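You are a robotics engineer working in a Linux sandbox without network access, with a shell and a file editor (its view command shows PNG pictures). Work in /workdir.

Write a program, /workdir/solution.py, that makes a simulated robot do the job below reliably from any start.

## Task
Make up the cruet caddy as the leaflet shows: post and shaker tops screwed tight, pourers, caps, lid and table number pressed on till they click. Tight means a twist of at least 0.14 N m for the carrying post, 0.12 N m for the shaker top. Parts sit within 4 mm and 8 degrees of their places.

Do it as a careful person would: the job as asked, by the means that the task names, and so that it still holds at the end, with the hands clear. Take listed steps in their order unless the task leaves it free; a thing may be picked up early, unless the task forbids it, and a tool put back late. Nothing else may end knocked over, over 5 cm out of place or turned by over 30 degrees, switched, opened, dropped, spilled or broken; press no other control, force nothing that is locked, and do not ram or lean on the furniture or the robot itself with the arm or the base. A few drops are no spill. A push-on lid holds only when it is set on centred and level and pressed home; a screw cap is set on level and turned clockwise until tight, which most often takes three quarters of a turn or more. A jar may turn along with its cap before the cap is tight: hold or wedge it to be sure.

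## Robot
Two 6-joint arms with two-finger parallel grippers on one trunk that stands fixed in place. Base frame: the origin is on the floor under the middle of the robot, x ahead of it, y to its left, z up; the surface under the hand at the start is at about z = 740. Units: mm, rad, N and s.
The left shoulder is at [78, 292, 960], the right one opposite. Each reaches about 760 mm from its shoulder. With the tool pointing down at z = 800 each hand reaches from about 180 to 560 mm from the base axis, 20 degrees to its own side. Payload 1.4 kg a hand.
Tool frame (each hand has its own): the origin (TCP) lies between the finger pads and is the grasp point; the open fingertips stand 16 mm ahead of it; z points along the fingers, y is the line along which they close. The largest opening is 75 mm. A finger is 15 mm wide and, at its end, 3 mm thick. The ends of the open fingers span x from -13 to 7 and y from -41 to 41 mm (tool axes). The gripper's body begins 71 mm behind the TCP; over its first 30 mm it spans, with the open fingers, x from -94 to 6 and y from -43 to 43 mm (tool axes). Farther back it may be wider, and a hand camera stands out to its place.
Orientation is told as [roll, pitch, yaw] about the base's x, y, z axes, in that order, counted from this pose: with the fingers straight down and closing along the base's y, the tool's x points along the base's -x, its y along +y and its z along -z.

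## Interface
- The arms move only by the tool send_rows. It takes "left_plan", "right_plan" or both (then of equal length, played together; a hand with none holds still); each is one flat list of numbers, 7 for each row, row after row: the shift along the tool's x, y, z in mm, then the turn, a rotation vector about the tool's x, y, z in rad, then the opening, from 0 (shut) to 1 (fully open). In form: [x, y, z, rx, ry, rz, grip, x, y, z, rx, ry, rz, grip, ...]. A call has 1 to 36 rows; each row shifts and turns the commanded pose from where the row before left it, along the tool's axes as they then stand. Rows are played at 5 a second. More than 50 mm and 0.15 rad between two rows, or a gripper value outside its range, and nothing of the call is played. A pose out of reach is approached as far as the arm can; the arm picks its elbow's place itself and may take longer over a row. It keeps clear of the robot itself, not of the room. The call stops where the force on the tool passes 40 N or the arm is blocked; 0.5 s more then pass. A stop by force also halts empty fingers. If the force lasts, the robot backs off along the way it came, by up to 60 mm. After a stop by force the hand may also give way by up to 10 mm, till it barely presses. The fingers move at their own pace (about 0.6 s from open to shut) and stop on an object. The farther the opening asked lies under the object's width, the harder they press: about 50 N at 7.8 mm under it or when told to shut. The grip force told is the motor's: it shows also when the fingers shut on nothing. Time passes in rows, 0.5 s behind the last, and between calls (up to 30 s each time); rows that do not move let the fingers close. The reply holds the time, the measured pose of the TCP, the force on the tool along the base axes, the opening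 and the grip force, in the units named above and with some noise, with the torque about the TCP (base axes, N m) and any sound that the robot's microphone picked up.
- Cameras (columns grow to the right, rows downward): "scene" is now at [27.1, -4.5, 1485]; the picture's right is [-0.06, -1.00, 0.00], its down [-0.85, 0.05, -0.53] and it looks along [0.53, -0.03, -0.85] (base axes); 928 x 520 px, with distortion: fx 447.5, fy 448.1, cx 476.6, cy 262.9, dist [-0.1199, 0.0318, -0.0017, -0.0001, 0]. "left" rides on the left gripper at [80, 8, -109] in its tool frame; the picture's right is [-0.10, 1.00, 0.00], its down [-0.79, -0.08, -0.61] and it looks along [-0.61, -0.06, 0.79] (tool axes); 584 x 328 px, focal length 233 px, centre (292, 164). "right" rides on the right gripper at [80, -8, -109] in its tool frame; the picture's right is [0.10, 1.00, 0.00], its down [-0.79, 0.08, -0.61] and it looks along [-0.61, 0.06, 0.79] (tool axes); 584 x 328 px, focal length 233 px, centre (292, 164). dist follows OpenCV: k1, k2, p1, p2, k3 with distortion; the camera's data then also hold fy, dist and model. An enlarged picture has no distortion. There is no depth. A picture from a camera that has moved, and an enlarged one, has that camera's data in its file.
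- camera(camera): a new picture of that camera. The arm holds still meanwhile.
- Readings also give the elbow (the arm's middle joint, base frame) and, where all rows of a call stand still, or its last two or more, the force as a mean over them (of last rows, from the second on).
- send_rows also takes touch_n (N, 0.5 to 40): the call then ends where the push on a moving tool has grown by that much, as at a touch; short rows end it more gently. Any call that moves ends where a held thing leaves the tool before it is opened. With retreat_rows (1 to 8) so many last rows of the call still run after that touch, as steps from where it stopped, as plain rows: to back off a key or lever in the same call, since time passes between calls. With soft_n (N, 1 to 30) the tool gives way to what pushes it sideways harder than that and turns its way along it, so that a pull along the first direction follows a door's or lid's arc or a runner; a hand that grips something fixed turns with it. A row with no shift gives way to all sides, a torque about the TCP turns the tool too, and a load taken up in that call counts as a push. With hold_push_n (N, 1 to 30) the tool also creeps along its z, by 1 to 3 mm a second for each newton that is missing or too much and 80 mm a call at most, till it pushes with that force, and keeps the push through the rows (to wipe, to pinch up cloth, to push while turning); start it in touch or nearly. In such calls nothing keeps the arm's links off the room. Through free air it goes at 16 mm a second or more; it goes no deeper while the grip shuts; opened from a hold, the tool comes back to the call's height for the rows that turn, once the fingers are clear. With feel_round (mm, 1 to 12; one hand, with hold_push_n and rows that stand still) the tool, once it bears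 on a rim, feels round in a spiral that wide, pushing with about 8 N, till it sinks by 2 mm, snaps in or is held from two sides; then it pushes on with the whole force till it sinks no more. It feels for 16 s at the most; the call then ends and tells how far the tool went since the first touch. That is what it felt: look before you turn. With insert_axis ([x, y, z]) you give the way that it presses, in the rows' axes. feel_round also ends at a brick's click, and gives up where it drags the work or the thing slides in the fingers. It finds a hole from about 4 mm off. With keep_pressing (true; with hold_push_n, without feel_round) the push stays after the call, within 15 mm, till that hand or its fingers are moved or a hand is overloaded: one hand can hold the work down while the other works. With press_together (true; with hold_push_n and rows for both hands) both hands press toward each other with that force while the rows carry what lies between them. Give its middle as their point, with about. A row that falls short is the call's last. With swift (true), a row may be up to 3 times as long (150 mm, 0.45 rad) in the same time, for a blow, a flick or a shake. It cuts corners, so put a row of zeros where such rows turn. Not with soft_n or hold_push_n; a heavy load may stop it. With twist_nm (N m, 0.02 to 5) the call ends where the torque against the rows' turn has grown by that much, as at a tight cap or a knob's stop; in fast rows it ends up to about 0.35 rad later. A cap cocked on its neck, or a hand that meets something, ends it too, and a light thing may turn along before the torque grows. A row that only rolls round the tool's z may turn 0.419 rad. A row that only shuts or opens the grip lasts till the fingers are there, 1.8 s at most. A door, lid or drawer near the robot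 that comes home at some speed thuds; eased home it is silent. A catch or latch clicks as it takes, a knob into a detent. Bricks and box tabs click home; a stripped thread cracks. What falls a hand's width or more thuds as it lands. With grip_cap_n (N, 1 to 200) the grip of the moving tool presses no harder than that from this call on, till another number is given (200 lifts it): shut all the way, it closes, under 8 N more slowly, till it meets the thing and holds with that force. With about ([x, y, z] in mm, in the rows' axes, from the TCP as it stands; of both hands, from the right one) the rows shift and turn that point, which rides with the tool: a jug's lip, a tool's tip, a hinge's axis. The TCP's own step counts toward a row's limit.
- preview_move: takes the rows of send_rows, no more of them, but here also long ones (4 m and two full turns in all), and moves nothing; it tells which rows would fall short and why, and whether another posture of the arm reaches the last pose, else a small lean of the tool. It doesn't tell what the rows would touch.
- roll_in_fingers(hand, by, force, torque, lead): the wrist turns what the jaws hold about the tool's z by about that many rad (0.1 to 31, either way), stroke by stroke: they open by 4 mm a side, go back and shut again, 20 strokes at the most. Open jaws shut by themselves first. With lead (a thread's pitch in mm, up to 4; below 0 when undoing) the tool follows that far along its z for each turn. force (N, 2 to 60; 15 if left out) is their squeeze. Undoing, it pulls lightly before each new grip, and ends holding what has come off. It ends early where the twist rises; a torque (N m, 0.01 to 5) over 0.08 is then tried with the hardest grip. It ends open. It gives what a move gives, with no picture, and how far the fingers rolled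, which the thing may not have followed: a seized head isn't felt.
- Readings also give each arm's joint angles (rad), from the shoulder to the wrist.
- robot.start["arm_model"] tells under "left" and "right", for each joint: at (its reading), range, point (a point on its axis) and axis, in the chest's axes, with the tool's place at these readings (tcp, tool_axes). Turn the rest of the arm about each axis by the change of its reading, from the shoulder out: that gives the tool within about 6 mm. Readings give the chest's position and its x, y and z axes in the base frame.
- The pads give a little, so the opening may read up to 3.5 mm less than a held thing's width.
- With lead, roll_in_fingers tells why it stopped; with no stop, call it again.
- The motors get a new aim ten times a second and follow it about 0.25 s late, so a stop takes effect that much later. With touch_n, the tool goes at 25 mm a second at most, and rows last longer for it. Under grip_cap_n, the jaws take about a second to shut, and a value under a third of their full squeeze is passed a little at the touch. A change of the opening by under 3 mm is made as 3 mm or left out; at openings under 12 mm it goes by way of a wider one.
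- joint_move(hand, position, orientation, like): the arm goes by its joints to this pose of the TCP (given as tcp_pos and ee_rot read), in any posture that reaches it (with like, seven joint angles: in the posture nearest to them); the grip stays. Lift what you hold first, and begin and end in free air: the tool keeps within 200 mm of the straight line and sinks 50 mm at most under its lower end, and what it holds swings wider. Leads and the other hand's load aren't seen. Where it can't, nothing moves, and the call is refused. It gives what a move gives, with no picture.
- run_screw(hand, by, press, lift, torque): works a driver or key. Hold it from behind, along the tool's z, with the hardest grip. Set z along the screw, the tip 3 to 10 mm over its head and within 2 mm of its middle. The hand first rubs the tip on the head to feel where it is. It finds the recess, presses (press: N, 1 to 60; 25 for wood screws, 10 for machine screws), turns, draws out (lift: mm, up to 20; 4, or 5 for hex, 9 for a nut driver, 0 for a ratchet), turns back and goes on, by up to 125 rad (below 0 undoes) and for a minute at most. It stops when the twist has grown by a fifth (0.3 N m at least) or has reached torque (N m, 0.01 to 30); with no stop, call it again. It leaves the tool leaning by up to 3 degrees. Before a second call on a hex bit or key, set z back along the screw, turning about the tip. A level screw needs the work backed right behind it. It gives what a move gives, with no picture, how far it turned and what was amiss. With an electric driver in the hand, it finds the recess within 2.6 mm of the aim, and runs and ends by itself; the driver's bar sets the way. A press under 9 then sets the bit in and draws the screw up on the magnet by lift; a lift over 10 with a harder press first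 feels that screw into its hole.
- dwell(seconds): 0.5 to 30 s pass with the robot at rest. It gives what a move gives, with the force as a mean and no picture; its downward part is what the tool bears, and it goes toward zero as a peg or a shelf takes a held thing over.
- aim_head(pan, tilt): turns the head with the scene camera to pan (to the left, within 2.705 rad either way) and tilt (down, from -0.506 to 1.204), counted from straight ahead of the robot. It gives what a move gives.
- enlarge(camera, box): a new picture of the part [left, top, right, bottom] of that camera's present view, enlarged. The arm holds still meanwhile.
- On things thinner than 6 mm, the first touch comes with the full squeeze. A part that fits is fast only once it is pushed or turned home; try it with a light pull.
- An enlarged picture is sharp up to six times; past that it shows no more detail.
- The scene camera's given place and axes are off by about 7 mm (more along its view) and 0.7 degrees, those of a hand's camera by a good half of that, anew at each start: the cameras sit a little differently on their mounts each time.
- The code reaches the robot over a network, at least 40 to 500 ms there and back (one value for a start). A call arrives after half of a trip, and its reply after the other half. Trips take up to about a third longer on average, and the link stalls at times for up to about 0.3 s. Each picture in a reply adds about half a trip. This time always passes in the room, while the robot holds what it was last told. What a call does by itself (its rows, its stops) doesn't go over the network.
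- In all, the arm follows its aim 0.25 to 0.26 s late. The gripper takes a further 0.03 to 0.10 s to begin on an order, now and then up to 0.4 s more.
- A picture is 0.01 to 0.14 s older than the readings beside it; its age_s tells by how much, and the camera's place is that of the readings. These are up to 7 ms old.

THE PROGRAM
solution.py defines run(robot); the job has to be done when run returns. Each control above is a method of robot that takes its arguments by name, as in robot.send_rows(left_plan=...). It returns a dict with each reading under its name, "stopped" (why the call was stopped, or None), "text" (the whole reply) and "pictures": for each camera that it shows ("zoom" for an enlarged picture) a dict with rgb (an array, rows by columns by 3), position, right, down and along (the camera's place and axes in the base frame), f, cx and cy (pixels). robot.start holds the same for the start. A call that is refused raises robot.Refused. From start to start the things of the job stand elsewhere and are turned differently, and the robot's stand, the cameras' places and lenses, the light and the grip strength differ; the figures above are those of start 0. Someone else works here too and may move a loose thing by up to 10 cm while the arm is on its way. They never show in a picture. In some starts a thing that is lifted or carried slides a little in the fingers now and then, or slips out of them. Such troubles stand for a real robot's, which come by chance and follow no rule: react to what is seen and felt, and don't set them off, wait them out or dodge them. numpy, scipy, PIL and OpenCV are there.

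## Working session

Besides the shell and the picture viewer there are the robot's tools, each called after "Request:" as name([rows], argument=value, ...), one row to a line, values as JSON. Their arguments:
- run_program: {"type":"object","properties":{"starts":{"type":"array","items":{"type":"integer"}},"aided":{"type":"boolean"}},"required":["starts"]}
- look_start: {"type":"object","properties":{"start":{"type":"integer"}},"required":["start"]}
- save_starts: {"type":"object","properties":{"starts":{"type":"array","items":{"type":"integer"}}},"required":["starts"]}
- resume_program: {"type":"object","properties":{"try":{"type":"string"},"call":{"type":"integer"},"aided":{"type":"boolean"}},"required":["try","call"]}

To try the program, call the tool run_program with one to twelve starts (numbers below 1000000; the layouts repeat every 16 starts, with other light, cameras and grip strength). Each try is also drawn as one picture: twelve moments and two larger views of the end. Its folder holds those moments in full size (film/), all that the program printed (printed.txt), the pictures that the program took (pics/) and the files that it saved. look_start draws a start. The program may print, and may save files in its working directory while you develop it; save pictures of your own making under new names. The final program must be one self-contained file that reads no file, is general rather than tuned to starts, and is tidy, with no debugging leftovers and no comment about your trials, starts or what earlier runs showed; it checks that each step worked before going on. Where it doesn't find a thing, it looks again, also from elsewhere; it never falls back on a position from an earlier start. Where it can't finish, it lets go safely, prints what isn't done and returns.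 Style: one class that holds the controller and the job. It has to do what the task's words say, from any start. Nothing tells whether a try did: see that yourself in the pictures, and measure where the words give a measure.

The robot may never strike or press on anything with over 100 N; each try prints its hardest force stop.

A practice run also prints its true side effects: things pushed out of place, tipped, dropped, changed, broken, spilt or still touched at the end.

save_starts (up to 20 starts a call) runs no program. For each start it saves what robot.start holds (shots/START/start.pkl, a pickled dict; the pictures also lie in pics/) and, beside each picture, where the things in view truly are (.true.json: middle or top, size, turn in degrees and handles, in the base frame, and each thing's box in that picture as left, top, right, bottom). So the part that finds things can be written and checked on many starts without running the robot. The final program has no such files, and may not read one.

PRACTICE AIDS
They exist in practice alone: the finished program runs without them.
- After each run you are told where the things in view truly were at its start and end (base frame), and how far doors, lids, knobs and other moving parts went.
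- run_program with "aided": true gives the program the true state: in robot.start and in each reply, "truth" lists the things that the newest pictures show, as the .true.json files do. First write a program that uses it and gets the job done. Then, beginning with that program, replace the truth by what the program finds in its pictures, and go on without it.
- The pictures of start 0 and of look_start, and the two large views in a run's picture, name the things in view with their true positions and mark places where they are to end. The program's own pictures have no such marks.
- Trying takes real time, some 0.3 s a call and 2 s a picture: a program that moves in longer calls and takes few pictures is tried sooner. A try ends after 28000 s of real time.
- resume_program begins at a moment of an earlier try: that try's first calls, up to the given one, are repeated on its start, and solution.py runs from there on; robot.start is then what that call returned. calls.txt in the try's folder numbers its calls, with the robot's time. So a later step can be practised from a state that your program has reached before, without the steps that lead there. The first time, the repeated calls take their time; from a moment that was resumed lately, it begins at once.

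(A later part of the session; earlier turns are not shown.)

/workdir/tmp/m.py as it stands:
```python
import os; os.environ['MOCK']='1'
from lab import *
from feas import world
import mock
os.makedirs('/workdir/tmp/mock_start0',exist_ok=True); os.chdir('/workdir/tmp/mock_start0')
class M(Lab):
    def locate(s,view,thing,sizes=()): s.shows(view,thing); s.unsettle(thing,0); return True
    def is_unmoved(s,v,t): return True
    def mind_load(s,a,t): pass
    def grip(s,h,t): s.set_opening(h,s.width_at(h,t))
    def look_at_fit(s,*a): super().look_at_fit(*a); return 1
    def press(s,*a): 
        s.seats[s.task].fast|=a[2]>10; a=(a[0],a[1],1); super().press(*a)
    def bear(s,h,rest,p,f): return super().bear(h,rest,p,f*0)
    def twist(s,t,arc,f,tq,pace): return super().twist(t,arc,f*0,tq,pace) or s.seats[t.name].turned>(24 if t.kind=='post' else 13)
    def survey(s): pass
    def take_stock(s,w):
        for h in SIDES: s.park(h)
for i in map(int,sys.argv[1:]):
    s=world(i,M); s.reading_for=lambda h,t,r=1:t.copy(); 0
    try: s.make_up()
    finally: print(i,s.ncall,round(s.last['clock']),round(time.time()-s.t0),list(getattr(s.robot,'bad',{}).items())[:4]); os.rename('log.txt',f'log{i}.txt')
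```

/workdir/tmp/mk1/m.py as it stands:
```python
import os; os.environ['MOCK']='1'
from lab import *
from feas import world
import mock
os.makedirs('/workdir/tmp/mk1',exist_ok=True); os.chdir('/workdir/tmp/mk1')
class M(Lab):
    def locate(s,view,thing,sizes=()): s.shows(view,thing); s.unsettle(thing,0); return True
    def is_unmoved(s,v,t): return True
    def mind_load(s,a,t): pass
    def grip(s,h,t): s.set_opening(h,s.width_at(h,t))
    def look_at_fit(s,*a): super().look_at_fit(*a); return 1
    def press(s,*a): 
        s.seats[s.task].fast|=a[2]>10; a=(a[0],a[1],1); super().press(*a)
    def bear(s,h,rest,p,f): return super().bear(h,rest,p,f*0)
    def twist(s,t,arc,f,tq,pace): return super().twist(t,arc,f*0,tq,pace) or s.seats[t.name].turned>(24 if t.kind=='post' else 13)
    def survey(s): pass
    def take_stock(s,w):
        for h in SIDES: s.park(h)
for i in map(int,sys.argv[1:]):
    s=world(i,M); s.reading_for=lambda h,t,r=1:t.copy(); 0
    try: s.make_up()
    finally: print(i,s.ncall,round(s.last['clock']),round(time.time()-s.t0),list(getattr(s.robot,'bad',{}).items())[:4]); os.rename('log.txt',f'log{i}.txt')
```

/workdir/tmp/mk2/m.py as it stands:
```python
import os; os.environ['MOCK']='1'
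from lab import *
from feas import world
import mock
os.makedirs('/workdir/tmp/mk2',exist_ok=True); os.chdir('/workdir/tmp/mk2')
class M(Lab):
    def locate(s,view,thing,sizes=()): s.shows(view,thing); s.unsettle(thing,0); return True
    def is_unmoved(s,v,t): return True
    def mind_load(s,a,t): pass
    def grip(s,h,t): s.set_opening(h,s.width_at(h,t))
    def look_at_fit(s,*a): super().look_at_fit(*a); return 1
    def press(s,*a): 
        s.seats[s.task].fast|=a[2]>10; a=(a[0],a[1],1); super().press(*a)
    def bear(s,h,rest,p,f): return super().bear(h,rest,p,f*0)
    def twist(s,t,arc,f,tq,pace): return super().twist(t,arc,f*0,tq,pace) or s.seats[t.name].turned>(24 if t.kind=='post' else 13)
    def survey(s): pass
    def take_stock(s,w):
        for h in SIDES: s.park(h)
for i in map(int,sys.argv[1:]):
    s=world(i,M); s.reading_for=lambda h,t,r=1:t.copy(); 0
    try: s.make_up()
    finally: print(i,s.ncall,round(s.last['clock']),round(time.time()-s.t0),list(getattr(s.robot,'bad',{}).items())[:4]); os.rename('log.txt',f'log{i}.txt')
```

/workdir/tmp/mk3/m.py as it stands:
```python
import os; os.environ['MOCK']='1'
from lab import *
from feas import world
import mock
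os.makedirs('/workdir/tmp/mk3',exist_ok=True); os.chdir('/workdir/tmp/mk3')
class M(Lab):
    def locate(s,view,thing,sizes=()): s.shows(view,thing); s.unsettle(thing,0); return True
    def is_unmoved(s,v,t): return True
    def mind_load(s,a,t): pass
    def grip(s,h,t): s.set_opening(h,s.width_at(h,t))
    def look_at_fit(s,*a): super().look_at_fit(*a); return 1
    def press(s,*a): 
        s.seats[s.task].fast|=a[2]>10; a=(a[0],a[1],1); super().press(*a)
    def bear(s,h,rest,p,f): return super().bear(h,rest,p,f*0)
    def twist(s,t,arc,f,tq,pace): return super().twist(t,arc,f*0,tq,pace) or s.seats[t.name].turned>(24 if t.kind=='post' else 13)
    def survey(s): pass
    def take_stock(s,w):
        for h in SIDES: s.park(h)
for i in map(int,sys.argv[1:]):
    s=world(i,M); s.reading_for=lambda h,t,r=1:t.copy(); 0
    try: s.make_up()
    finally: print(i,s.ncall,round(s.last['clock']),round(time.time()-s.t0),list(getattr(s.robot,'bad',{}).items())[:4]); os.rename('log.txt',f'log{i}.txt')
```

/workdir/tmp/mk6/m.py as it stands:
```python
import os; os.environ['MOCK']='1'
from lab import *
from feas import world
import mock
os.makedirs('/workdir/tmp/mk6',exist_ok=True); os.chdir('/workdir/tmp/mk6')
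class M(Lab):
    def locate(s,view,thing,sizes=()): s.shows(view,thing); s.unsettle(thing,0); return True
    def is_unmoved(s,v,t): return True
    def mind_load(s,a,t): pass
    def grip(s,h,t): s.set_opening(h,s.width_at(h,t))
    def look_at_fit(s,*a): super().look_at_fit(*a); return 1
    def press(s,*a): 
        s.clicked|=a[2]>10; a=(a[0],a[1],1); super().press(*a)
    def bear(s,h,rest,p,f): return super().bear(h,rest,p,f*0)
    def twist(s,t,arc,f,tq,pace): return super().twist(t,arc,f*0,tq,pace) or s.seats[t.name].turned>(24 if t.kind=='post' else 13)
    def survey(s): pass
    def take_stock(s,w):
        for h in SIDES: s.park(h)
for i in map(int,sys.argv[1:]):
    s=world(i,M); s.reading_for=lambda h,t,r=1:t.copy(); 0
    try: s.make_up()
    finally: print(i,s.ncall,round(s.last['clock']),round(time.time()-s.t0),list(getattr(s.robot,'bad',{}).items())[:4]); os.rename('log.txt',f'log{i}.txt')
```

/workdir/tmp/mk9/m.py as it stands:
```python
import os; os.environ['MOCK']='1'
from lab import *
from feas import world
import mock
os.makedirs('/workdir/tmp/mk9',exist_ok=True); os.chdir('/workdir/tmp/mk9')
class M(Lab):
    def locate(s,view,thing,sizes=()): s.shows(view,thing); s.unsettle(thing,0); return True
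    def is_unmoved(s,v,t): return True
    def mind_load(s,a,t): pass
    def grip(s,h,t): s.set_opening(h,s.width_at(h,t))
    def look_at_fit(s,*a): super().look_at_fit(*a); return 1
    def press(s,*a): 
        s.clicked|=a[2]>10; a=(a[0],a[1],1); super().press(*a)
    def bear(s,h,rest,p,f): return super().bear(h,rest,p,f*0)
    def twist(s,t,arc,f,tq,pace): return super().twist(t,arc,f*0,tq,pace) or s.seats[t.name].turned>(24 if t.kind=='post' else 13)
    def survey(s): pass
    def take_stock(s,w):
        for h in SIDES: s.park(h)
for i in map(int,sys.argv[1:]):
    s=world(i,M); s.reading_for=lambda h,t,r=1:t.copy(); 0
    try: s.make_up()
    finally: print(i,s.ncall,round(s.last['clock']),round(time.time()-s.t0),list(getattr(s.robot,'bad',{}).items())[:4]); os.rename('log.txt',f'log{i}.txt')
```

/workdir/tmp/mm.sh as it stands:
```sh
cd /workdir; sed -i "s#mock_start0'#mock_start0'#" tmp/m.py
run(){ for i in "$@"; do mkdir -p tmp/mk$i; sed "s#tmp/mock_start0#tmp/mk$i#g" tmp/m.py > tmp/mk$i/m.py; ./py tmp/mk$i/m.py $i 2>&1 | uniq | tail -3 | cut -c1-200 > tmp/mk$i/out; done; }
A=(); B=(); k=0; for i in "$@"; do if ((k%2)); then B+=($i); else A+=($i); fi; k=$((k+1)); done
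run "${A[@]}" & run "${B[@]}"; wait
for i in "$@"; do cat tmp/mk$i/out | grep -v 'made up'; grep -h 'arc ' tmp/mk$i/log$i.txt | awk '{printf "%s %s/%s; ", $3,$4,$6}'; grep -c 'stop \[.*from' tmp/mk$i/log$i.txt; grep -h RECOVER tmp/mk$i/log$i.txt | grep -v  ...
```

```bash
cd /workdir && (bash tmp/mm.sh 1 2 > tmp/mm.out 2>&1 &) ; cat src/a_head.py src/b_shapes.py src/b_table.py
```

```text
"""Makes up the cruet caddy in the order of its leaflet, with two soft arms and three cameras."""
import re
from itertools import product
from types import SimpleNamespace as Record

import cv2
import numpy as np
from scipy.ndimage import gaussian_filter1d, maximum_filter, minimum_filter
from scipy.sparse.csgraph import dijkstra
from scipy.spatial import ConvexHull
from scipy.spatial.transform import Rotation

# ---------------------------------------------------------------------------------------------
# Poses: 4 x 4 matrices, in mm and rad. Most functions also take stacks of them.
# ---------------------------------------------------------------------------------------------
TABLE = 740.0
X, Y, Z = np.eye(3)
DEG = np.pi / 180
DOWN = np.diag([-1.0, 1.0, -1.0, 1.0])


def unit(v):
    return v / np.maximum(np.linalg.norm(v, axis=-1, keepdims=True), 1e-9)


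def shift(v):
    v = np.asarray(v, float)
    pose = np.broadcast_to(np.eye(4), v.shape[:-1] + (4, 4)).copy()
    pose[..., :3, 3] = v
    return pose


def turn(axis, angle=1.0):
    v = np.asarray(axis, float) * np.asarray(angle, float)[..., None]
    pose = shift(np.zeros(v.shape))
    pose[..., :3, :3] = Rotation.from_rotvec(v.reshape(-1, 3)).as_matrix().reshape(v.shape + (3,))
    return pose


def inverse(pose):
    back = pose.copy()
    back[..., :3, :3] = np.swapaxes(pose[..., :3, :3], -1, -2)
    back[..., :3, 3] = -np.einsum("...ji,...j->...i", pose[..., :3, :3], pose[..., :3, 3])
    return back


def carry(pose, points):
    """Points of a pose's own frame, told in the outer frame."""
    points = np.asarray(points, float)
    moved = points @ np.swapaxes(pose[..., :3, :3], -1, -2)
    return moved + (pose[..., None, :3, 3] if points.ndim > 1 else pose[..., :3, 3])


def nudged(pose, step):
    """The pose shifted by step[:3] and turned about its own origin by step[3:], in outer axes."""
    moved = turn(step[..., 3:]) @ pose
    moved[..., :3, 3] = pose[..., :3, 3] + step[..., :3]
    return moved


def step_between(start, end):
    """The step for which nudged(start, step) is end."""
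    spin = end[..., :3, :3] @ np.swapaxes(start[..., :3, :3], -1, -2)
    spin = Rotation.from_matrix(spin.reshape(-1, 3, 3)).as_rotvec().reshape(spin.shape[:-1])
    return np.concatenate([end[..., :3, 3] - start[..., :3, 3], spin], -1)


def angle_between(a, b):
    return np.arccos(np.clip(np.sum(unit(a) * unit(b), -1), -1, 1))


def heading(v):
    return np.arctan2(v[..., 1], v[..., 0])


def wrapped(angle, period=2 * np.pi):
    return (angle + period / 2) % period - period / 2


def lever(start, end):
    """Maps a step of one pose to the step of another that is fixed to it."""
    matrix = np.eye(6)
    matrix[:3, 3:] = np.cross(np.eye(3), end[:3, 3] - start[:3, 3]).T
    return matrix


def in_axes(pose):
    """Maps a step told in a pose's own axes to the outer axes."""
    return np.kron(np.eye(2), pose[:3, :3])


def spread(shifts, turns, axes=np.eye(4)):
    """Covariance of a step, from its deviations in mm and degrees along the given axes."""
    sigma = np.concatenate([np.broadcast_to(shifts, 3), np.broadcast_to(turns, 3) * DEG])
    return in_axes(axes) @ np.diag(sigma ** 2) @ in_axes(axes).T


def changed(record, **fields):
    return Record(**{**vars(record), **fields})


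# ---------------------------------------------------------------------------------------------
# The parts. Each has its origin in the middle of its underside and z up, as it stands at the end.
# ---------------------------------------------------------------------------------------------
FILLET = 2.0


def box_corners(low, high):
    return np.array([(x, y, z) for x in (low[0], high[0]) for y in (low[1], high[1])
                     for z in (low[2], high[2])], float)


def box_lines(low, high):
    corners = box_corners(low, high)
    return [(corners[i], corners[i | bit]) for i in range(8) for bit in (1, 2, 4) if not i & bit]


def level_frame(x, y, z, length, width):
    lines = box_lines((x - length / 2, y - width / 2, z), (x + length / 2, y + width / 2, z + 1))
    return [(start, end) for start, end in lines if start[2] == end[2] == z]


def centred_box(length, width, height):
    return (-length / 2, -width / 2, 0), (length / 2, width / 2, height)


def make_shape(profile=(), creases=(), boxes=(), hulls=(), rings=(), lines=(), colour=None, spots=None):
    """A profile of (radius, height) turned about z, boxes and convex hulls, and the edges that show.

    Creases are circles round z, rings level circles elsewhere; spots are points that show the colour.
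    """
    profile = np.array(profile, float).reshape(-1, 2)
    solids = [box_corners(*box) for box in boxes] + [np.array(hull, float) for hull in hulls]
    rim = np.concatenate(solids + [np.c_[profile[:, :1] * way[:2], profile[:, 1]] for way in (X, -X, Y, -Y)])
    middle = (rim.min(0) + rim.max(0)) / 2
    circle = turn(Z, np.arange(16) * np.pi / 8)[:, :3, 0]
    drums = [np.concatenate([radius * circle + z * Z for radius, z in ends]) for ends in zip(profile, profile[1:])]
    return Record(
        cones=np.hstack([profile[:-1], profile[1:]]), boxes=np.array(boxes, float),
        hulls=[np.unique(ConvexHull(solid).equations.round(6), axis=0) for solid in solids],
        rings=[(0, 0, z, radius) for radius, z in creases] + list(rings),
        lines=[np.array(line, float) for line in lines], fillets=[], colour=colour, spots=spots, rim=rim, skin=solids + drums,
        middle=middle, radius=np.linalg.norm(rim - middle, axis=1).max(), height=rim[:, 2].max())


def turned_shape(profile, creases, colour, coloured, stripes=()):
    """A turned part; creases are indices of its profile, coloured is (radius, from, to)."""
    radius, low, high = coloured
    spots = [(radius * np.cos(2.4 * i), radius * np.sin(2.4 * i), z) for i, z in enumerate(np.linspace(low, high, 24))]
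    stripes = [(np.max(profile, 0)[0] + 0.2, z) for z in stripes]
    return make_shape(profile, [profile[i] for i in creases] + stripes, colour=colour, spots=np.array(spots))


def rounded(shape):
    """A box shape with its edges rounded; each fillet tells the ends of its axis and the normals of its faces."""
    (low, high), = shape.boxes
    fillets = [(start, end, *(np.sign(start - shape.middle)[:, None] * np.eye(3))[start == end])
               for start, end in box_lines(low + FILLET, high - FILLET)]
    core = make_shape(hulls=[[fillet[end] + FILLET * face for fillet in fillets for end in (0, 1) for face in fillet[2:]]])
    return changed(shape, lines=shape.lines[12:], fillets=fillets, hulls=core.hulls)


def box_shape(size, colour, lines=(), coloured=None, **more):
    box = centred_box(*size)
    low, high = np.array(coloured or box, float)
    spots = low + (high - low) * (0.1 + 0.8 * (np.outer(np.arange(48) + 0.5, [1 / 48, 0.618, 0.755]) % 1))
    return make_shape(boxes=[box], lines=box_lines(*box) + list(lines), colour=colour, spots=spots, **more)


BLOCK_TOP = 30.0
CRUET = [(0, 0), (22.5, 0), (24.2, 2.3), (24.2, 66), (22.4, 75.4), (18.4, 82), (14.5, 88.4), (11.8, 95),
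         (11.4, 108.3), (12.3, 109.3), (12.3, 111.1), (11.4, 112.1), (8, 112.1), (8, 90), (0, 90)]
CRUET_STRIPES = (34.1, 36.1, 56.3, 58.3)
SHAKER = [(0, 0), (16.5, 0), (18.05, 2.1), (18.05, 46), (17, 49.4), (13.6, 49.4), (13.6, 62.3), (11.4, 62.3),
          (11.4, 56), (0, 56)]
SHAKER_STRIPES = (24.2, 25.5, 42.7, 44)
SHAPES = {
    "block": box_shape((240, 164, BLOCK_TOP), "wood",
                       level_frame(-57.2, 61, BLOCK_TOP, 88, 24.6) + level_frame(57.6, 61, BLOCK_TOP, 92, 6),
                       rings=[(-75, 8, BLOCK_TOP, 25.6), (75, 8, BLOCK_TOP, 25.6), (-75, -54, BLOCK_TOP, 19.2),
                              (75, -54, BLOCK_TOP, 19.2), (0, -54, BLOCK_TOP, 17.2)]),
    "stand": box_shape((160, 80, 20), "white", level_frame(0, 0, 2, 160, 80),
                       rings=[(-50, 0, 20, 8.15), (0, 0, 20, 8.15), (55, 0, 20, 13.7)]),
    "holder": box_shape((100, 50, 20), "wood"),
    "leaflet": box_shape((424, 4, 300), "white", coloured=((-210, -2, 0), (210, 2, 30))),
    "menu": box_shape((89.4, 3.6, 124.8), "red", [((-44.7, y, 99.7), (44.7, y, 99.7)) for y in (-1.8, 1.8)],
                      ((-44.7, -1.8, 100), (44.7, 1.8, 124.8))),
    "napkins": rounded(box_shape((85, 22, 85), "white", [line for y in (-11, 11) for size in (73, 75) for line in carry(
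        shift([0, y, 42.5]) @ turn(X, np.pi / 2), level_frame(0, 0, 0, size, size))])),
    "oil": turned_shape(CRUET, (2, 10, 12), "green", (14, 10, 80), CRUET_STRIPES),
    "vinegar": turned_shape(CRUET, (2, 10, 12), "red", (14, 10, 80), CRUET_STRIPES),
    "salt": turned_shape(SHAKER, (2, 6, 7), "white", (11, 5, 50), SHAKER_STRIPES),
    "pepper": turned_shape(SHAKER, (2, 6, 7), "black", (11, 5, 50), SHAKER_STRIPES),
    "pot": turned_shape([(0, 0), (14.5, 0), (16, 2.6), (16, 45), (13, 45), (13, 54), (10.9, 54), (10, 54), (10, 68),
                         (0, 68)], (2, 3, 5), "yellow", (10, 5, 38), (21.8, 23, 38.5, 39.8)),
    "lid": turned_shape([(0, 0), (16, 0), (16, 25.6), (15.1, 25.6), (15.1, 29), (8, 30.5), (0, 31)], (1, 2, 4),
                        "blue", (10, 5, 27)),
    "top": turned_shape([(0, 0), (17.45, 0), (17.45, 12.2), (15.95, 15.9), (8, 17.8), (1, 18.3), (0, 18.3)],
                        (1, 2, 3, 5), "steel", (8, 14, 17)),
    "number": turned_shape([(0, 0), (16.1, 0), (16.1, 21.6), (13, 24.6), (0, 24.6)], (1, 2, 3), "white", (9, 15, 24)),
    "post": turned_shape([(0, 0), (12.5, 0), (12.5, 13), (6, 13.5), (6, 101), (7, 101), (13.95, 108), (13.95, 133),
                          (10.4, 137.7), (3.5, 137.7), (3.5, 148), (0, 148)], (1, 2, 6, 7, 10), "wood", (8, 112, 134)),
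    "pourer": turned_shape([(0, 0), (6.5, 0), (7.5, 1), (7.5, 10.5), (11.5, 10.5), (11.5, 20.2), (10.2, 21.4),
                            (4.4, 21.4), (3.05, 31.2), (2.75, 50.5), (0, 50.5)], (2, 4, 5, 9), "wood", (4, 1, 9)),
    "cap": turned_shape([(0, 0), (3.3, 0), (6.55, 0), (7.15, 0.6), (7.15, 16), (4.9, 18), (0, 18)], (1, 3, 4, 5), "black",
                        (4, 3, 15), (10.9,)),
}

# Brightness, redness and blueness against the table, as logarithms of ratios, and their tolerances.
COLOURS = {
    "wood": ((-0.35, 0.21, -0.29), (0.35, 0.08, 0.1)), "green": ((-0.62, -0.4, -0.58), (0.35, 0.15, 0.2)),
    "red": ((-0.75, 0.87, 0.1), (0.45, 0.25, 0.13)), "white": ((0.25, -0.02, 0.07), (0.18, 0.06, 0.07)),
    "black": ((-1.03, 0, 0.1), (0.3, 0.08, 0.1)), "yellow": ((-0.45, 0.2, -1.1), (0.3, 0.1, 0.35)),
    "steel": ((-0.2, 0, 0.03), (0.2, 0.05, 0.06)), "blue": ((-0.5, -0.48, 0.71), (0.35, 0.2, 0.25)),
}
# How much blueness the table loses with its brightness in a shadow.
SHADE_TINT = 0.07

# Where a part may be gripped: at which height, how far behind the fingertips, and how little that is liked.
CRUET_GRIPS = (60, 14, 0), (50, 14, 0.5), (104.5, 8, 5)
SHAKER_GRIPS = (39, 10, 0), (34, 10, 0.5)
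GRIPS = {
    "oil": CRUET_GRIPS, "vinegar": CRUET_GRIPS, "salt": SHAKER_GRIPS, "pepper": SHAKER_GRIPS,
    "pot": ((37, 10, 0), (33, 10, 0.5)), "lid": ((18, 10, 0), (22, 10, 0.5)), "top": ((12.5, 7, 0),),
    "number": ((13, 9, 0), (16, 9, 0.5)), "post": ((123, 13, 0),), "pourer": ((16, 7, 0), (41, 7, 3)),
    "cap": ((10, 7, 0), (5, 7, 2), (14, 7, 2)), "menu": ((108, 14, 0), (90, 14, 0.5)), "napkins": ((70, 14, 0), (58, 14, 0.5)),
}
# The ways to rest on the table, as quarter turns from upright, and those in which a part is set down, if not just standing.
STANDING, LYING, INVERTED = range(3)
RESTS = {"menu": (), "post": (), "pourer": (LYING,), "cap": (STANDING, LYING)}

# The leaflet's steps, and for each part: what it sits on, where, and how deep it goes in. The heights
# of the screwed parts are those before screwing.
STEPS = (("post",), ("number",), ("menu", "napkins"), ("oil", "vinegar"), ("pourer 1", "pourer 2"), ("cap 1", "cap 2"),
         ("salt", "pot", "pepper"), ("top 1", "top 2"), ("lid",))
SEATS = {
    "post": ("block", (0, 8, 34), 8), "number": ("post", (0, 0, 136.6), 11.4),
    "menu": ("block", (57.6, 61, 12), 18), "napkins": ("block", (-57.0, 61, 12), 18),
    "oil": ("block", (-75, 8, 12), 18), "vinegar": ("block", (75, 8, 12), 18),
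    "pourer 1": ("oil", (0, 0, 100.5), 11.5), "pourer 2": ("vinegar", (0, 0, 100.5), 11.5),
    "cap 1": ("pourer 1", (0, 0, 40), 10.5), "cap 2": ("pourer 2", (0, 0, 40), 10.5),
    "salt": ("block", (-75, -54, 12), 18), "pot": ("block", (0, -54, 12), 18), "pepper": ("block", (75, -54, 12), 18),
    "top 1": ("salt", (0, 0, 56), 6.3), "top 2": ("pepper", (0, 0, 56), 6.3), "lid": ("pot", (0, 0, 45), 23),
}
# Screwed parts: the thread's pitch and length.
THREADS = {"post": (1.0, 4.0), "top": (3.0, 6.0)}
# Pressed parts: the push that the grip can give them, and the height and opening for a push with the fingertips.
PRESSES = {"number": (20, 24.6, 0), "pourer": (8, 21.4, 13), "cap": (8, 18, 0), "lid": (20, 31, 0)}
# What stands at a fixed place on another thing at first.
PARTNERS = {"post": ("stand", (55, 0, 4)), "holder": ("menu", (0, 0, -4))}
# Where a part is tried till it goes in: along the way in which its place is most in doubt, and across it.
PECKS = ((0, 0), (0, 0), (1.5, 0), (-1.5, 0), (0, 1.3), (0, -1.3), (1.8, 1.4), (-1.8, -1.4), (1.8, -1.4), (-1.8, 1.4),
         (3.2, 0), (-3.2, 0))
```

```bash
cd /workdir && cat src/j_skills.py
```

```text
    # ---- Taking and setting down --------------------------------------------------------------

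    def hover_near(self, hand, target, points):
        """A roomy pose with a free straight way to the target, from which the points are seen if possible."""
        self.target = target
        ups, backs = np.array(list(product((0, 15, 30, 50, 75, 105, 140, 180), (0, 25, 50, 80)))).T
        hovers = shift(np.outer(ups, Z)) @ target @ shift(np.outer(backs, -Z))
        gaps, need = self.room(hand, hovers), min(self.room(hand, target[None])[0] - 2, 4)
        blockers = [thing for thing in self.things.values() if thing.hand is None]
        seen = np.array([in_sight(self.hand_view(hand, hover), points, blockers).mean() for hover in hovers])
        costs = way_length(hovers, target) / 100 - 2 * seen + 4 * np.maximum(1 - gaps / 22, 0) + 0.6 * self.unease(hand, hovers)
        for i in np.argsort(costs):
            if gaps[i] > 6 and self.room(hand, straight(hovers[i], target)).min() > need:
                return hovers[i]
        raise Setback(f"no free approach for the {hand} arm")

    def withdraw(self, hand):
        """Backs the hand away from what it has worked on."""
        tool = self.tool(hand)
        try:
            self.glide(hand, self.hover_near(hand, tool, carry(tool, [3 * FINGERTIP * Z])), 10.0)
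        except Setback:
            self.edge_away(hand)

    def lost(self, thing, how):
        """The setback when a thing is not met where it was thought to be; a loose part has to be found anew."""
        if thing.name in SEATS and not (thing.hand or thing.base):
            self.forget(thing)
        return Setback(how)

    def reach(self, hand, thing, grasp, opening, point=PINCH):
        """Brings the tool to a pose at a thing, by sight; stops short where the thing has moved."""
        arm, planned = self.arms[hand], thing.pose @ grasp
        target = lambda: thing.pose @ grasp
        if not thing.hand:
            self.park(OTHER[hand])
        arm.opening = min(opening, FULLY_OPEN)
        marks = carry(thing.pose, thing.shape.rim + unit(thing.shape.rim - thing.shape.middle) * 3)
        self.travel(hand, self.hover_near(hand, planned, marks))
        self.see_landmarks(self.picture(hand), ("block", "stand"))
        if thing.name in self.handled and thing.lead < np.inf:
            self.look_anew(hand, thing)
        for short, margin in ((12, 20), (0, 8)):
            if self.locate(self.close_up(hand, [thing], margin), thing) is False and not (
                    self.look_anew(hand, thing) or self.locate(self.close_up("scene", [thing], margin), thing, (0,))):
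                raise self.lost(thing, f"the {thing.name} is not where it was")
            if way_length(planned, target()) > 45:
                return False
            back = self.tool(hand)[:3, 3] - target()[:3, 3]
            self.glide(hand, shift(unit(back) * min(short, np.linalg.norm(back))) @ target(), 6.0 + short / 1.5)
        self.settle(hand, target(), point, 0.9)
        return True

    def grip(self, hand, thing):
        opening = self.arms[hand].opening
        self.set_opening(hand, 0)
        if not 1.3 < self.arms[hand].width < self.width_at(hand, thing) + 7:
            self.set_opening(hand, opening)
            raise self.lost(thing, f"the fingers missed the {thing.name}")

    def attach(self, hand, thing):
        """Notes that the pads hold a thing and have centred it; too wide an opening tells that it is still askew."""
        tool = self.tool(hand)
        slopes = in_axes(tool).T @ (self.thing_slopes(thing) - lever(tool, thing.pose) @ self.tool_slopes(hand))
        held = inverse(tool) @ thing.pose
        pinch = shift(held[:3, 3] + held[:3, 2] * np.dot(PINCH - held[:3, 3], held[:3, 2]) if is_turned(thing)
                      else PINCH - held[:3, 1] * np.dot(PINCH - held[:3, 3], held[:3, 1]))
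        across = unit(Y - held[:3, 2] * held[1, 2]) if is_turned(thing) else held[:3, 1] * np.sign(held[1, 1])
        askew = max(self.arms[hand].width - self.width_at(hand, thing) - 0.5, 0) / 10
        centring = np.r_[-pinch[1, 3] * Y, unit(np.cross(across, Y)) * max(angle_between(across, Y) - askew, 0)]
        thing.hand, thing.base, thing.in_hand = hand, None, nudged(pinch, centring) @ inverse(pinch) @ held
        to_origin = lever(pinch, held)
        thing.gripped = self.arms[hand].width
        rocking = 1.5 if may_rock(thing) else 0.6
        noise = spread(np.array([0.7, 0.3, 0.7]) + 3 * askew, np.array([rocking, 1.2, rocking]) + 18 * askew)
        self.redefine(thing.name, to_origin @ np.diag([1, 0, 1, 0, 1, 0]) @ lever(held, pinch) @ slopes,
                      to_origin @ noise @ to_origin.T)
        thing.pose, self.arms[hand].held = self.thing_pose(thing), thing
        thing.riders += [self.things.pop(rider.name).name for rider in self.stack_on(thing)[1:]]

    def take(self, thing, move):
        """Picks a thing up and looks how it sits in the fingers."""
        hand = move.hand
        if self.reach(hand, thing, move.pick, girth(thing.shape, move.pick) + 18):
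            self.handled.add(thing.name)
            thing.rest = thing.pose
            self.grip(hand, thing)
            self.attach(hand, thing)
            self.glide(hand, shift(26 * Z) @ self.tool(hand), 6.0)
            self.locate(self.close_up(hand, [thing]), thing)

    def shove(self, thing, move):
        """Moves a thing over the table with the shut fingertips: from behind it, or after a dip, pressing on its top."""
        hand, force = move.hand, -5.0 * Z * bool(move.dip)
        if self.reach(hand, thing, move.pick, 0, FINGERTIP * Z):
            self.handled.add(thing.name)
            for step in -move.dip * Z, move.stroke:
                self.glide(hand, shift(step) @ self.tool(hand), 3.0, force=force)
            thing.pose = shift(move.slide) @ thing.pose
            self.unsettle(thing, 8)
            self.glide(hand, shift(10 * Z - 6 * unit(move.slide) * (not move.dip)) @ self.tool(hand), 6.0)
            self.withdraw(hand)
            if not self.locate(self.close_up(hand, [thing], 40), thing):
                self.forget(thing)

    def drag(self, block, slide):
        """Draws the empty block over the table by its stud."""
        stud, (grasps, _, costs) = shift(self.seats["post"].place * [1, 1, 0]), pressing_poses(BLOCK_TOP + 2.5)
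        ends = shift([0 * slide, slide]) @ block.pose @ stud
        hand, index, spin = self.best_contact(block, ends, grasps, costs, np.full(len(grasps), 26.0))
        if self.reach(hand, block, stud @ spin @ grasps[index], 26.0):
            self.grip(hand, block)
            start = self.tool(hand)
            self.glide(hand, shift(slide) @ start, 4.0)
            self.ease(hand)
            block.pose = shift((self.tool(hand) - start)[:3, 3] * [1, 1, 0]) @ block.pose
            self.jostle(block, spread([4, 4, 0], [0, 0, 5]))
            self.set_opening(hand, 26.0)
            self.withdraw(hand)
        self.take_stock(["block"])

    def hand_over(self, thing, move):
        """Holds the load out and has the other hand take it."""
        giver, taker = move.hand, OTHER[move.hand]
        self.travel(giver, move.goal @ move.grasp)
        self.see_landmarks(self.picture(giver))
        self.locate(self.close_up(giver, [thing]), thing, (1, 4, 12))
        if self.reach(taker, thing, move.onward, girth(thing.shape, move.onward) + 18):
            self.grip(taker, thing)
            self.attach(taker, thing)
            self.arms[giver].held = None
            self.set_opening(giver, self.arms[giver].width + 22)
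            self.withdraw(giver)
            self.locate(self.close_up(taker, [thing]), thing, (1, 4, 12))
        self.park(OTHER[thing.hand])

    def let_go(self, hand, pose, noise, base=None):
        """Opens the fingers, notes the load at rest and backs away."""
        arm = self.arms[hand]
        thing, arm.held = arm.held, None
        self.ease(hand)
        self.set_opening(hand, arm.width + 11)
        self.put(thing.name, pose, noise, base)
        while thing.riders:
            self.put_on_seat(thing.riders.pop(0))
        self.withdraw(hand)

    def put_down(self, thing, goal):
        """Sets the load down on the table."""
        hand = thing.hand
        above = lambda gap: shift(gap * Z) @ goal @ inverse(thing.in_hand)
        self.travel(hand, self.hover_near(hand, above(20), goal[None, :3, 3]))
        self.see_landmarks(self.picture(hand))
        self.locate(self.close_up(hand, [thing]), thing, (1, 4, 12))
        self.glide(hand, above(20))
        self.glide(hand, above(6), 6.0)
        self.lower(hand, above(-9), PINCH, 0)
        pose = shift((thing.pose[:3, 3] - goal[:3, 3]) * [1, 1, 0]) @ goal
        self.let_go(hand, pose, spread([2, 2, 0.1], [0.05, 0.05, 3]))

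    # ---- Fitting ------------------------------------------------------------------------------

    def look_at_fit(self, thing, base, cameras, sizes):
        """Corrects the poses of a load and of what it is to sit on; tells how many of the cameras saw both."""
        self.see_landmarks(self.picture(thing.hand))
        seen, both = [], 0
        for camera in cameras:
            if camera == OTHER[thing.hand]:
                self.see_landmarks(self.picture(camera))
            view = self.close_up(camera, [thing] if base.name == "block" else [thing, base], 15 if base.name == "block" else 8)
            seen.append(self.locate(view, base, (0, 3)))
            both += bool(self.locate(view, thing, sizes) and seen[-1])
        if False in seen and True not in seen:
            raise Setback(f"the {base.name} is not where it was")
        return both

    def witness(self, thing, base):
        """Brings the free hand's camera to where it sees a load and its place from the side, if it can."""
        hand, foot = OTHER[thing.hand], thing.pose[:3, 3]
        ray = unit(foot - self.whole_view(thing.hand).pose[:3, 3])
        blockers = [other for other in self.blockers(self.cameras[hand]) if other.name != hand + " fingers"]

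        def worth(tool):
            view = self.hand_view(hand, tool)
            sight = foot - view.pose[:3, 3]
            shares = [len(contour(view, part, blockers, 1.0)[0]) / (len(contour(view, part, (), 1.0)[0]) + 20) for part in (thing, base)]
            return np.prod(shares) * np.linalg.norm(np.cross(unit(sight), ray)) / (np.linalg.norm(sight) + 200)

        tools = np.concatenate([self.viewpoints(hand, foot, distances, 45)[:30] for distances in ((100, 250), (250, 420))])
        try:
            if len(tools):
                self.travel(hand, max(tools, key=worth))
        except Setback as setback:
            print(setback)
        self.hand = thing.hand

    def hook_in(self, thing, rim):
        """Dips one corner of a flat load, which is over its slot's rim, slides it to the slot's end and levels it."""
        hand, half = thing.hand, thing.shape.rim[:, 0].max()

        def tool(end, lean, inset, height):
            return (shift(height * Z) @ rim @ shift(end * (half - inset) * X) @ turn(Y, end * lean) @ shift(-end * half * X)
                    @ inverse(thing.in_hand))

        obstacles = [other for other in self.things.values() if other is not thing]
        choices = list(product((-1, 1), (0.17, 0.11, 0.0)))
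        costs = self.pose_costs(hand, np.array([tool(*choice, 4, -8) for choice in choices]), thing.gripped, obstacles, 12.0)
        end, lean = choices[(np.minimum(costs, 99) - 40 * np.array(choices)[:, 1]).argmin()]
        inset, depth, corner = 24 * lean, 60 * lean, carry(thing.in_hand, end * half * X)
        self.glide(hand, tool(end, lean, inset, 4), 6.0)
        self.settle(hand, tool(end, lean, inset, 3.5), corner)
        if self.lower(hand, tool(end, lean, inset, -depth), corner, 5) > 2.5:
            return False
        at_end, level = tool(end, lean, -8 * lean, -depth), tool(end, 0, -4 * lean, -0.7 * depth)
        reply = self.follow(hand, np.concatenate([straight(self.tool(hand), at_end), straight(at_end, level)]), 3.0)
        return reply[hand + "_force"][2] < 13

    def sink(self, thing, home):
        """Lowers the load from just over its rim, with a light push where it sticks; tells how far it stays up."""
        hand, entry, foot = thing.hand, self.seats[thing.name].entry, thing.in_hand[:3, 3]
        above = lambda gap: shift(gap * Z) @ home @ inverse(thing.in_hand)
        if is_turned(thing):
            self.settle(hand, above(entry + 3.5), foot)
        elif not self.hook_in(thing, shift(entry * Z) @ home):
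            return entry
        for steered in (5 * is_turned(thing), 0, 0):
            left = self.lower(hand, above(-2), foot, steered) - 2
            if self.clicked or left < min(entry - 4, 4):
                break
            self.press(hand, foot, 6)
            if left + step_between(thing.pose, home)[2] < 1.5:
                break
        return left

    def insert(self, thing, goal):
        """Brings the load over its place and lowers it, trying round about till it goes in."""
        hand, seat = thing.hand, self.seats[thing.name]
        base, cameras = self.things[seat.base], [hand, "scene"]
        place = inverse(base.pose) @ goal
        above = lambda gap: shift((seat.entry + gap) * Z) @ base.pose @ place @ inverse(thing.in_hand)
        marks = carry(goal, sunflower(8, 25, 35) + (seat.entry + 3) * Z)
        self.travel(hand, self.hover_near(hand, above(14), marks))
        self.look_at_fit(thing, base, cameras, (1, 4, 12))
        self.glide(hand, above(14))
        for count, (along, across) in enumerate(PECKS[:max(len(PECKS) - 3 * len(self.shunned), 4)]):
            self.glide(hand, above(5), 6.0)
            self.settle(hand, above(5), thing.in_hand[:3, 3], 1.5)
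            if (self.look_at_fit(thing, base, cameras, (0.5, 4, 12)) < 2 or count) and len(cameras) == 2:
                self.witness(thing, base)
                cameras.append(OTHER[hand])
                self.look_at_fit(thing, base, cameras[::-1], (0.5, 4, 12))
            doubtful = thing.pose[:3, 3] - self.whole_view(hand).pose[:3, 3] if is_turned(thing) else goal[:3, 1]
            doubtful = unit(doubtful * [1, 1, 0])
            left = self.sink(thing, shift(along * doubtful + across * np.cross(Z, doubtful)) @ base.pose @ place)
            if self.clicked or is_turned(thing) and left < min(seat.entry - 4, 4):
                return
            self.ease(hand)
            if left < seat.entry - 2:
                self.jostle(self.things["block"], BLOCK_SLIDE)
                self.look_at_fit(thing, base, cameras, (2, 5, 12))
                off = self.offset(thing)
                if off[2, 3] < min(0.45 * seat.entry, 7) and angle_between(off[:3, 2], Z) < 10 * DEG:
                    return
            self.glide(hand, shift(max(above(5)[2, 3] - self.tool(hand)[2, 3], 5) * Z) @ self.tool(hand), 4.0)
            self.jostle(self.things["block"], BLOCK_SLIDE)
        raise Setback(f"the {thing.name} does not go in")

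    def set_in_place(self, thing, goal):
        """Puts the load in its place, and presses it home if the grip can."""
        hand, seat = thing.hand, self.seats[thing.name]
        place = inverse(self.things[seat.base].pose) @ goal
        seat.turned, seat.fast = 0.0, False
        self.insert(thing, goal)
        if thing.kind in PRESSES and not self.clicked:
            self.press(hand, thing.in_hand[:3, 3], PRESSES[thing.kind][0])
        self.jostle(self.things["block"], BLOCK_SLIDE)
        self.let_go(hand, self.things[seat.base].pose @ place, spread([0.8, 0.8, 1.0], 1.5), seat.base)

    def put_on_seat(self, name):
        """Notes a part in its place, as far down as it has been screwed."""
        seat, (pitch, length) = self.seats[name], THREADS.get(KINDS[name], (0, 0))
        sunk = np.clip(seat.turned * pitch / (2 * np.pi), 0, length)
        return self.put(name, self.seat_pose(name, self.things) @ shift(-sunk * Z), spread(1.5, 2), seat.base)

    def offset(self, thing):
        """A part's pose as told from its seat."""
        return inverse(self.seat_pose(thing.name, self.things)) @ thing.pose

    def sits(self, thing):
        off, lowest = self.offset(thing), -THREADS.get(thing.kind, (0, 0))[1] - 4
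        return np.hypot(*off[:2, 3]) < 5 and lowest < off[2, 3] < 5 and angle_between(off[:3, 2], Z) < 9 * DEG

    def inspect(self, thing):
        """Checks by sight, from up to three sides, that a part sits in its place.

        If not, the part under it is checked first. The lowest that is amiss is a loose part again, unless it is fast.
        """
        seen = []
        for side in range(3):
            if side:
                points = carry(thing.pose, thing.shape.rim + 5 * unit(thing.shape.rim - thing.shape.middle))
                self.go_to_see(points, np.ones(len(points)), (60, 200))
            self.see_landmarks(self.picture(self.hand))
            seen += [self.locate(self.close_up(camera, [thing], 15), thing, (0, 4, 12)) for camera in (self.hand, "scene")]
            if True in seen[-2:] and self.sits(thing):
                return
        gone = False in seen and True not in seen
        if thing.base in SEATS and (gone or not self.sits(thing)):
            self.inspect(self.things[thing.base])
        if gone:
            self.forget(thing)
        elif self.sits(thing):
            return
        elif self.seats[thing.name].fast:
            self.put_on_seat(thing.name)
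        else:
            thing.base = None
            for rider in self.stack_on(thing)[1:]:
                self.put_on_seat(rider.name)
        raise Setback(f"the {thing.name} does not sit in its place")

    def press_home(self, thing, gripped):
        """Presses a part that sits loose till it clicks: with the fingertips, or gripped anew."""
        if gripped:
            grasps, costs = standing_grasps(thing.kind)
            points, openings = np.tile(PINCH, (len(grasps), 1)), girth(thing.shape, grasps) + 12
        else:
            grasps, points, costs = pressing_poses(PRESSES[thing.kind][1])
            openings = np.full(len(grasps), PRESSES[thing.kind][2])
        hand, index, spin = self.best_contact(thing, thing.pose[None], grasps, costs, openings, 25.0)
        grasp, point, opening = spin @ grasps[index], points[index], openings[index]
        if not self.reach(hand, thing, shift((0 if gripped else 4) * Z) @ grasp, opening, point):
            raise Setback(f"the {thing.name} has moved")
        if gripped:
            self.grip(hand, thing)
        else:
            self.lower(hand, shift(-8 * Z) @ thing.pose @ grasp, point, 3)
        self.press(hand, point, 32)
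        self.ease(hand)
        self.set_opening(hand, opening)
        self.jostle(self.things["block"], BLOCK_SLIDE)
        self.withdraw(hand)
```

```bash
cd /workdir && cp -r src bak/src_e68 && cat > tmp/wrap.py <<'E'
import glob, io, tokenize, ast, sys
LIM=120
def wrapfile(f):
    lines=open(f).read().split('\n')
    changed=True
    while changed:
        changed=False
        text='\n'.join(lines)
        pre='class A:\n' if text.startswith('    ') or text.lstrip('\n').startswith('    ') else ''
        off=1 if pre else 0
        toks=list(tokenize.generate_tokens(io.StringIO(pre+text).readline))
        stack=[]; cands={}
        for k,t in enumerate(toks):
            r=t.start[0]-off-1
            if t.type==tokenize.OP and t.string in '([{': stack.append((r,t.end[1],toks[k+1].type==tokenize.NL))
            elif t.type==tokenize.OP and t.string in ')]}': stack.pop()
            elif stack and 0<=r<len(lines) and len(lines[r])>LIM:
                ind=stack[-1][1] if not stack[-1][2] else len(lines[r])-len(lines[r].lstrip())
                if t.string==',' and toks[k+1].type!=tokenize.NL: cands.setdefault(r,[]).append((len(stack),0,t.end[1],ind))
                elif t.string in('for','if','else','and','or'): cands.setdefault(r,[]).append((len(stack),-1 if t.string=='for' else 0,t.start[1],ind))
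                elif t.string in '+-@' and t.string and lines[r][t.start[1]-1]==' ' and lines[r][t.end[1]]==' ': cands.setdefault(r,[]).append((len(stack),1,t.start[1],ind))
        for r in sorted(cands):
            L=lines[r]
            ok=[(d,p,-c,ind) for d,p,c,ind in cands[r] if c<=LIM and ind+len(L[c:].strip())<=LIM and ind<=72 and L[:c].strip()]
            if not ok: continue
            d,p,c,ind=min(ok); c=-c
            lines[r:r+1]=[L[:c].rstrip(),' '*ind+L[c:].strip()]
            changed=True; break
    open(f,'w').write('\n'.join(lines))
    for i,l in enumerate(lines):
        if len(l)>LIM: print(f,i+1,len(l),'\n',l)
fs=sorted(glob.glob('src/[a-z]_*.py'))
before=ast.dump(ast.parse(''.join(open(f).read() for f in fs)))
for f in fs: wrapfile(f)
assert before==ast.dump(ast.parse(''.join(open(f).read() for f in fs)))
E
sleep 45; cat tmp/mm.out; pgrep -f mk1/m.py
```

```text
15799
```

```bash
cd /workdir && python3 tmp/wrap.py; diff -r bak/src_e68 src | grep '^>' | cut -c1-135
```

```text
src/b_table.py 61 124 
 # The ways to rest on the table, as quarter turns from upright, and those in which a part is set down, if not just standing.
src/e_grasp.py 101 127 
     """The middles of the balls that fill a thing's thickest piece, and their radius; of a low standing part, up to its top."""
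src/h_plan.py 31 123 
         """How awkward each tool pose is, with the way up and back from it and a push down; infinite if it can't be had."""
src/h_plan.py 174 126 
         """The handiest poses with the fingertips at the spots that meet a part squarely along a way, their runs and costs."""
src/h_plan.py 208 124 
         """Strokes over the top of a far, low part, from its near side too if it stands; it follows, less so if it rolls."""
src/j_skills.py 94 121 
         """Moves a thing over the table with the shut fingertips: from behind it, or after a dip, pressing on its top."""
src/m_job.py 123 123 
                 if name not in self.things or not self.early_move(name) or self.attempt(self.bring, name, self.early_move):
>         lines=[np.array(line, float) for line in lines], fillets=[], colour=colour, spots=spots, rim=rim,
>         skin=solids + drums,
>     core = make_shape(hulls=[[fillet[end] + FILLET * face for fillet in fillets for end in (0, 1)
>                               for face in fillet[2:]]])
>     "cap": turned_shape([(0, 0), (3.3, 0), (6.55, 0), (7.15, 0.6), (7.15, 16), (4.9, 18), (0, 18)], (1, 3, 4, 5),
>                         "black",
>     "cap": ((10, 7, 0), (5, 7, 2), (14, 7, 2)), "menu": ((108, 14, 0), (90, 14, 0.5)),
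>     "napkins": ((70, 14, 0), (58, 14, 0.5)),
>     pose[:3,
>          :3] = Rotation.from_matrix(np.transpose([picture[axis] for axis in ("right", "down", "along")])).as_matrix()
>     return np.clip(flat * (1 + view.bulge[0] * squares + view.bulge[1] * squares ** 2) * view.f + view.centre, 0,
>                    view.size)
>         small = view.rgb if factor == 1 else cv2.resize(view.rgb, None, fx=1 / factor, fy=1 / factor,
>                                                         interpolation=cv2.INTER_AREA)
>     factor = int(np.clip(min(max(sizes[0] / 3, view.f / project(view, points[0])[1] / 1.5), pixels.std(0).max() / 9), 1,
>                          4))
>     return (bare.mean(),
>             view.table[0] + np.quantile(misses[bare, 0], 0.25)) if bare.any() else (float(not len(bare)), np.inf)
>     return 0.4 / np.clip(leeway(side, readings) + 0.03, 0.03,
>                          0.4) - 1 + 0.5 * sway ** 2 + 3 * overstretch(side, readings)
>     sways, tilts, rolls = np.array(list(product((-24, -12, 0, 12, 24), (0, 20, 35, 45, 52, 58, 63, 68),
>                                                 range(-108, 109, 27)))).T * DEG
>         skews, middles = np.array([0, 12, -12, 22, -22, 32, -32, 42,
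>                                    -42]) * DEG, shift(carry(grasps, PINCH) * Z)[:, None]
>         self.seats = {name: Record(base=base, place=np.array(place, float), entry=entry, turned=0.0, fast=False,
>                                    done=False)
>                                      width=robot.start[hand + "_width"],
>                                      given_mount=inverse(reading) @ self.cameras[hand].given)
>             self.redefine(hand + " local", kept * self.own(hand + " local"),
>                           (1 - kept ** 2 + strain ** 2) * LOCAL_STRAY)
>             self.put(thing.name, thing.rest,
>                      spread([3, 3, 0.3], [0.2, 0.2, 4])).lead = 0.0 if is_turned(thing) else np.inf
>                     way = ways[i, j] = (straight(nodes[i], nodes[j]) if upward
>                                         else self.leg(hand, nodes[i], nodes[j]))[1:]
>         ends = nudged(start,
>                       self.random.uniform(-1, 1, (200, 6)) * [50, 50, 35, 0.15, 0.15, 0.15] + np.r_[15 * Z, 0 * Z])
>                     gap = clearance(SIDES[hand], shift(up * Z) @ flat[live] @ shift(-back * Z), openings[live],
>                                     obstacles)
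>                         best = Record(cost=totals[row, goal], hand=hand, pick=picks[first + row], goal=goals[goal],
>                                       to="place")
>         room = gap_to([other for other in scene.values() if other.name != thing.name], spots[:, None] + 10 * Z, 0.0,
>                       110.0)
>         gaps = gap_to(others, carry(thing.pose, balls[:, :3]) + np.linspace(0, 1, 12)[:, None, None] * slide,
>                       balls[:, 3])
>                 yield self.best_stroke(hand, thing, shift(np.outer(5 - runs, Z)) @ tools,
>                                        np.tile(2 * slide, (len(runs), 1)),
>         totals = np.array([self.pose_costs(hand, tools, openings[:, None], obstacles, 12.0, push).max(0)
>                            for hand in SIDES])
>                         best = Record(worth=worth, hand=hand, grasp=grasps[index], opening=opening, start=start,
>                                       end=end,
>             return {name: min(self.best_move(name, self.foresee(set(before) - {name}, self.things)).cost, 100)
>                     for name in names}
>                 worth = 0.35 + (found.support - 0.35) * min(1.1 * found.seen / count,
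>                                                             1) - 0.004 * found.surprise - 0.05 * rank
>         same, other = (fit(view, changed(thing, pose=pose, spread=loose), self.blockers(view), pose, 8)
>                        for pose in poses)
>         costs = way_length(hovers,
>                            target) / 100 - 2 * seen + 4 * np.maximum(1 - gaps / 22, 0) + 0.6 * self.unease(hand, hovers)
>             view = self.close_up(camera, [thing] if base.name == "block" else [thing, base], 15 if base.name == "block"
>                                  else 8)
>             shares = [len(contour(view, part, blockers, 1.0)[0]) / (len(contour(view, part, (), 1.0)[0]) + 20)
>                       for part in (thing, base)]
>         tools = np.concatenate([self.viewpoints(hand, foot, distances, 45)[:30]
>                                 for distances in ((100, 250), (250, 420))])
>             return (shift(height * Z) @ rim @ shift(end * (half - inset) * X) @ turn(Y, end * lean)
>                     @ shift(-end * half * X)
>         costs = self.pose_costs(hand, np.array([tool(*choice, 4, -8) for choice in choices]), thing.gripped, obstacles,
>                                 12.0)
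>             seen += [self.locate(self.close_up(camera, [thing], 15), thing, (0, 4, 12))
>                      for camera in (self.hand, "scene")]
>         kind, blockers, best = KINDS[name], self.blockers(view), Record(worth=0.5 if name.startswith("pourer")
>                                                                         else 0.58)
```

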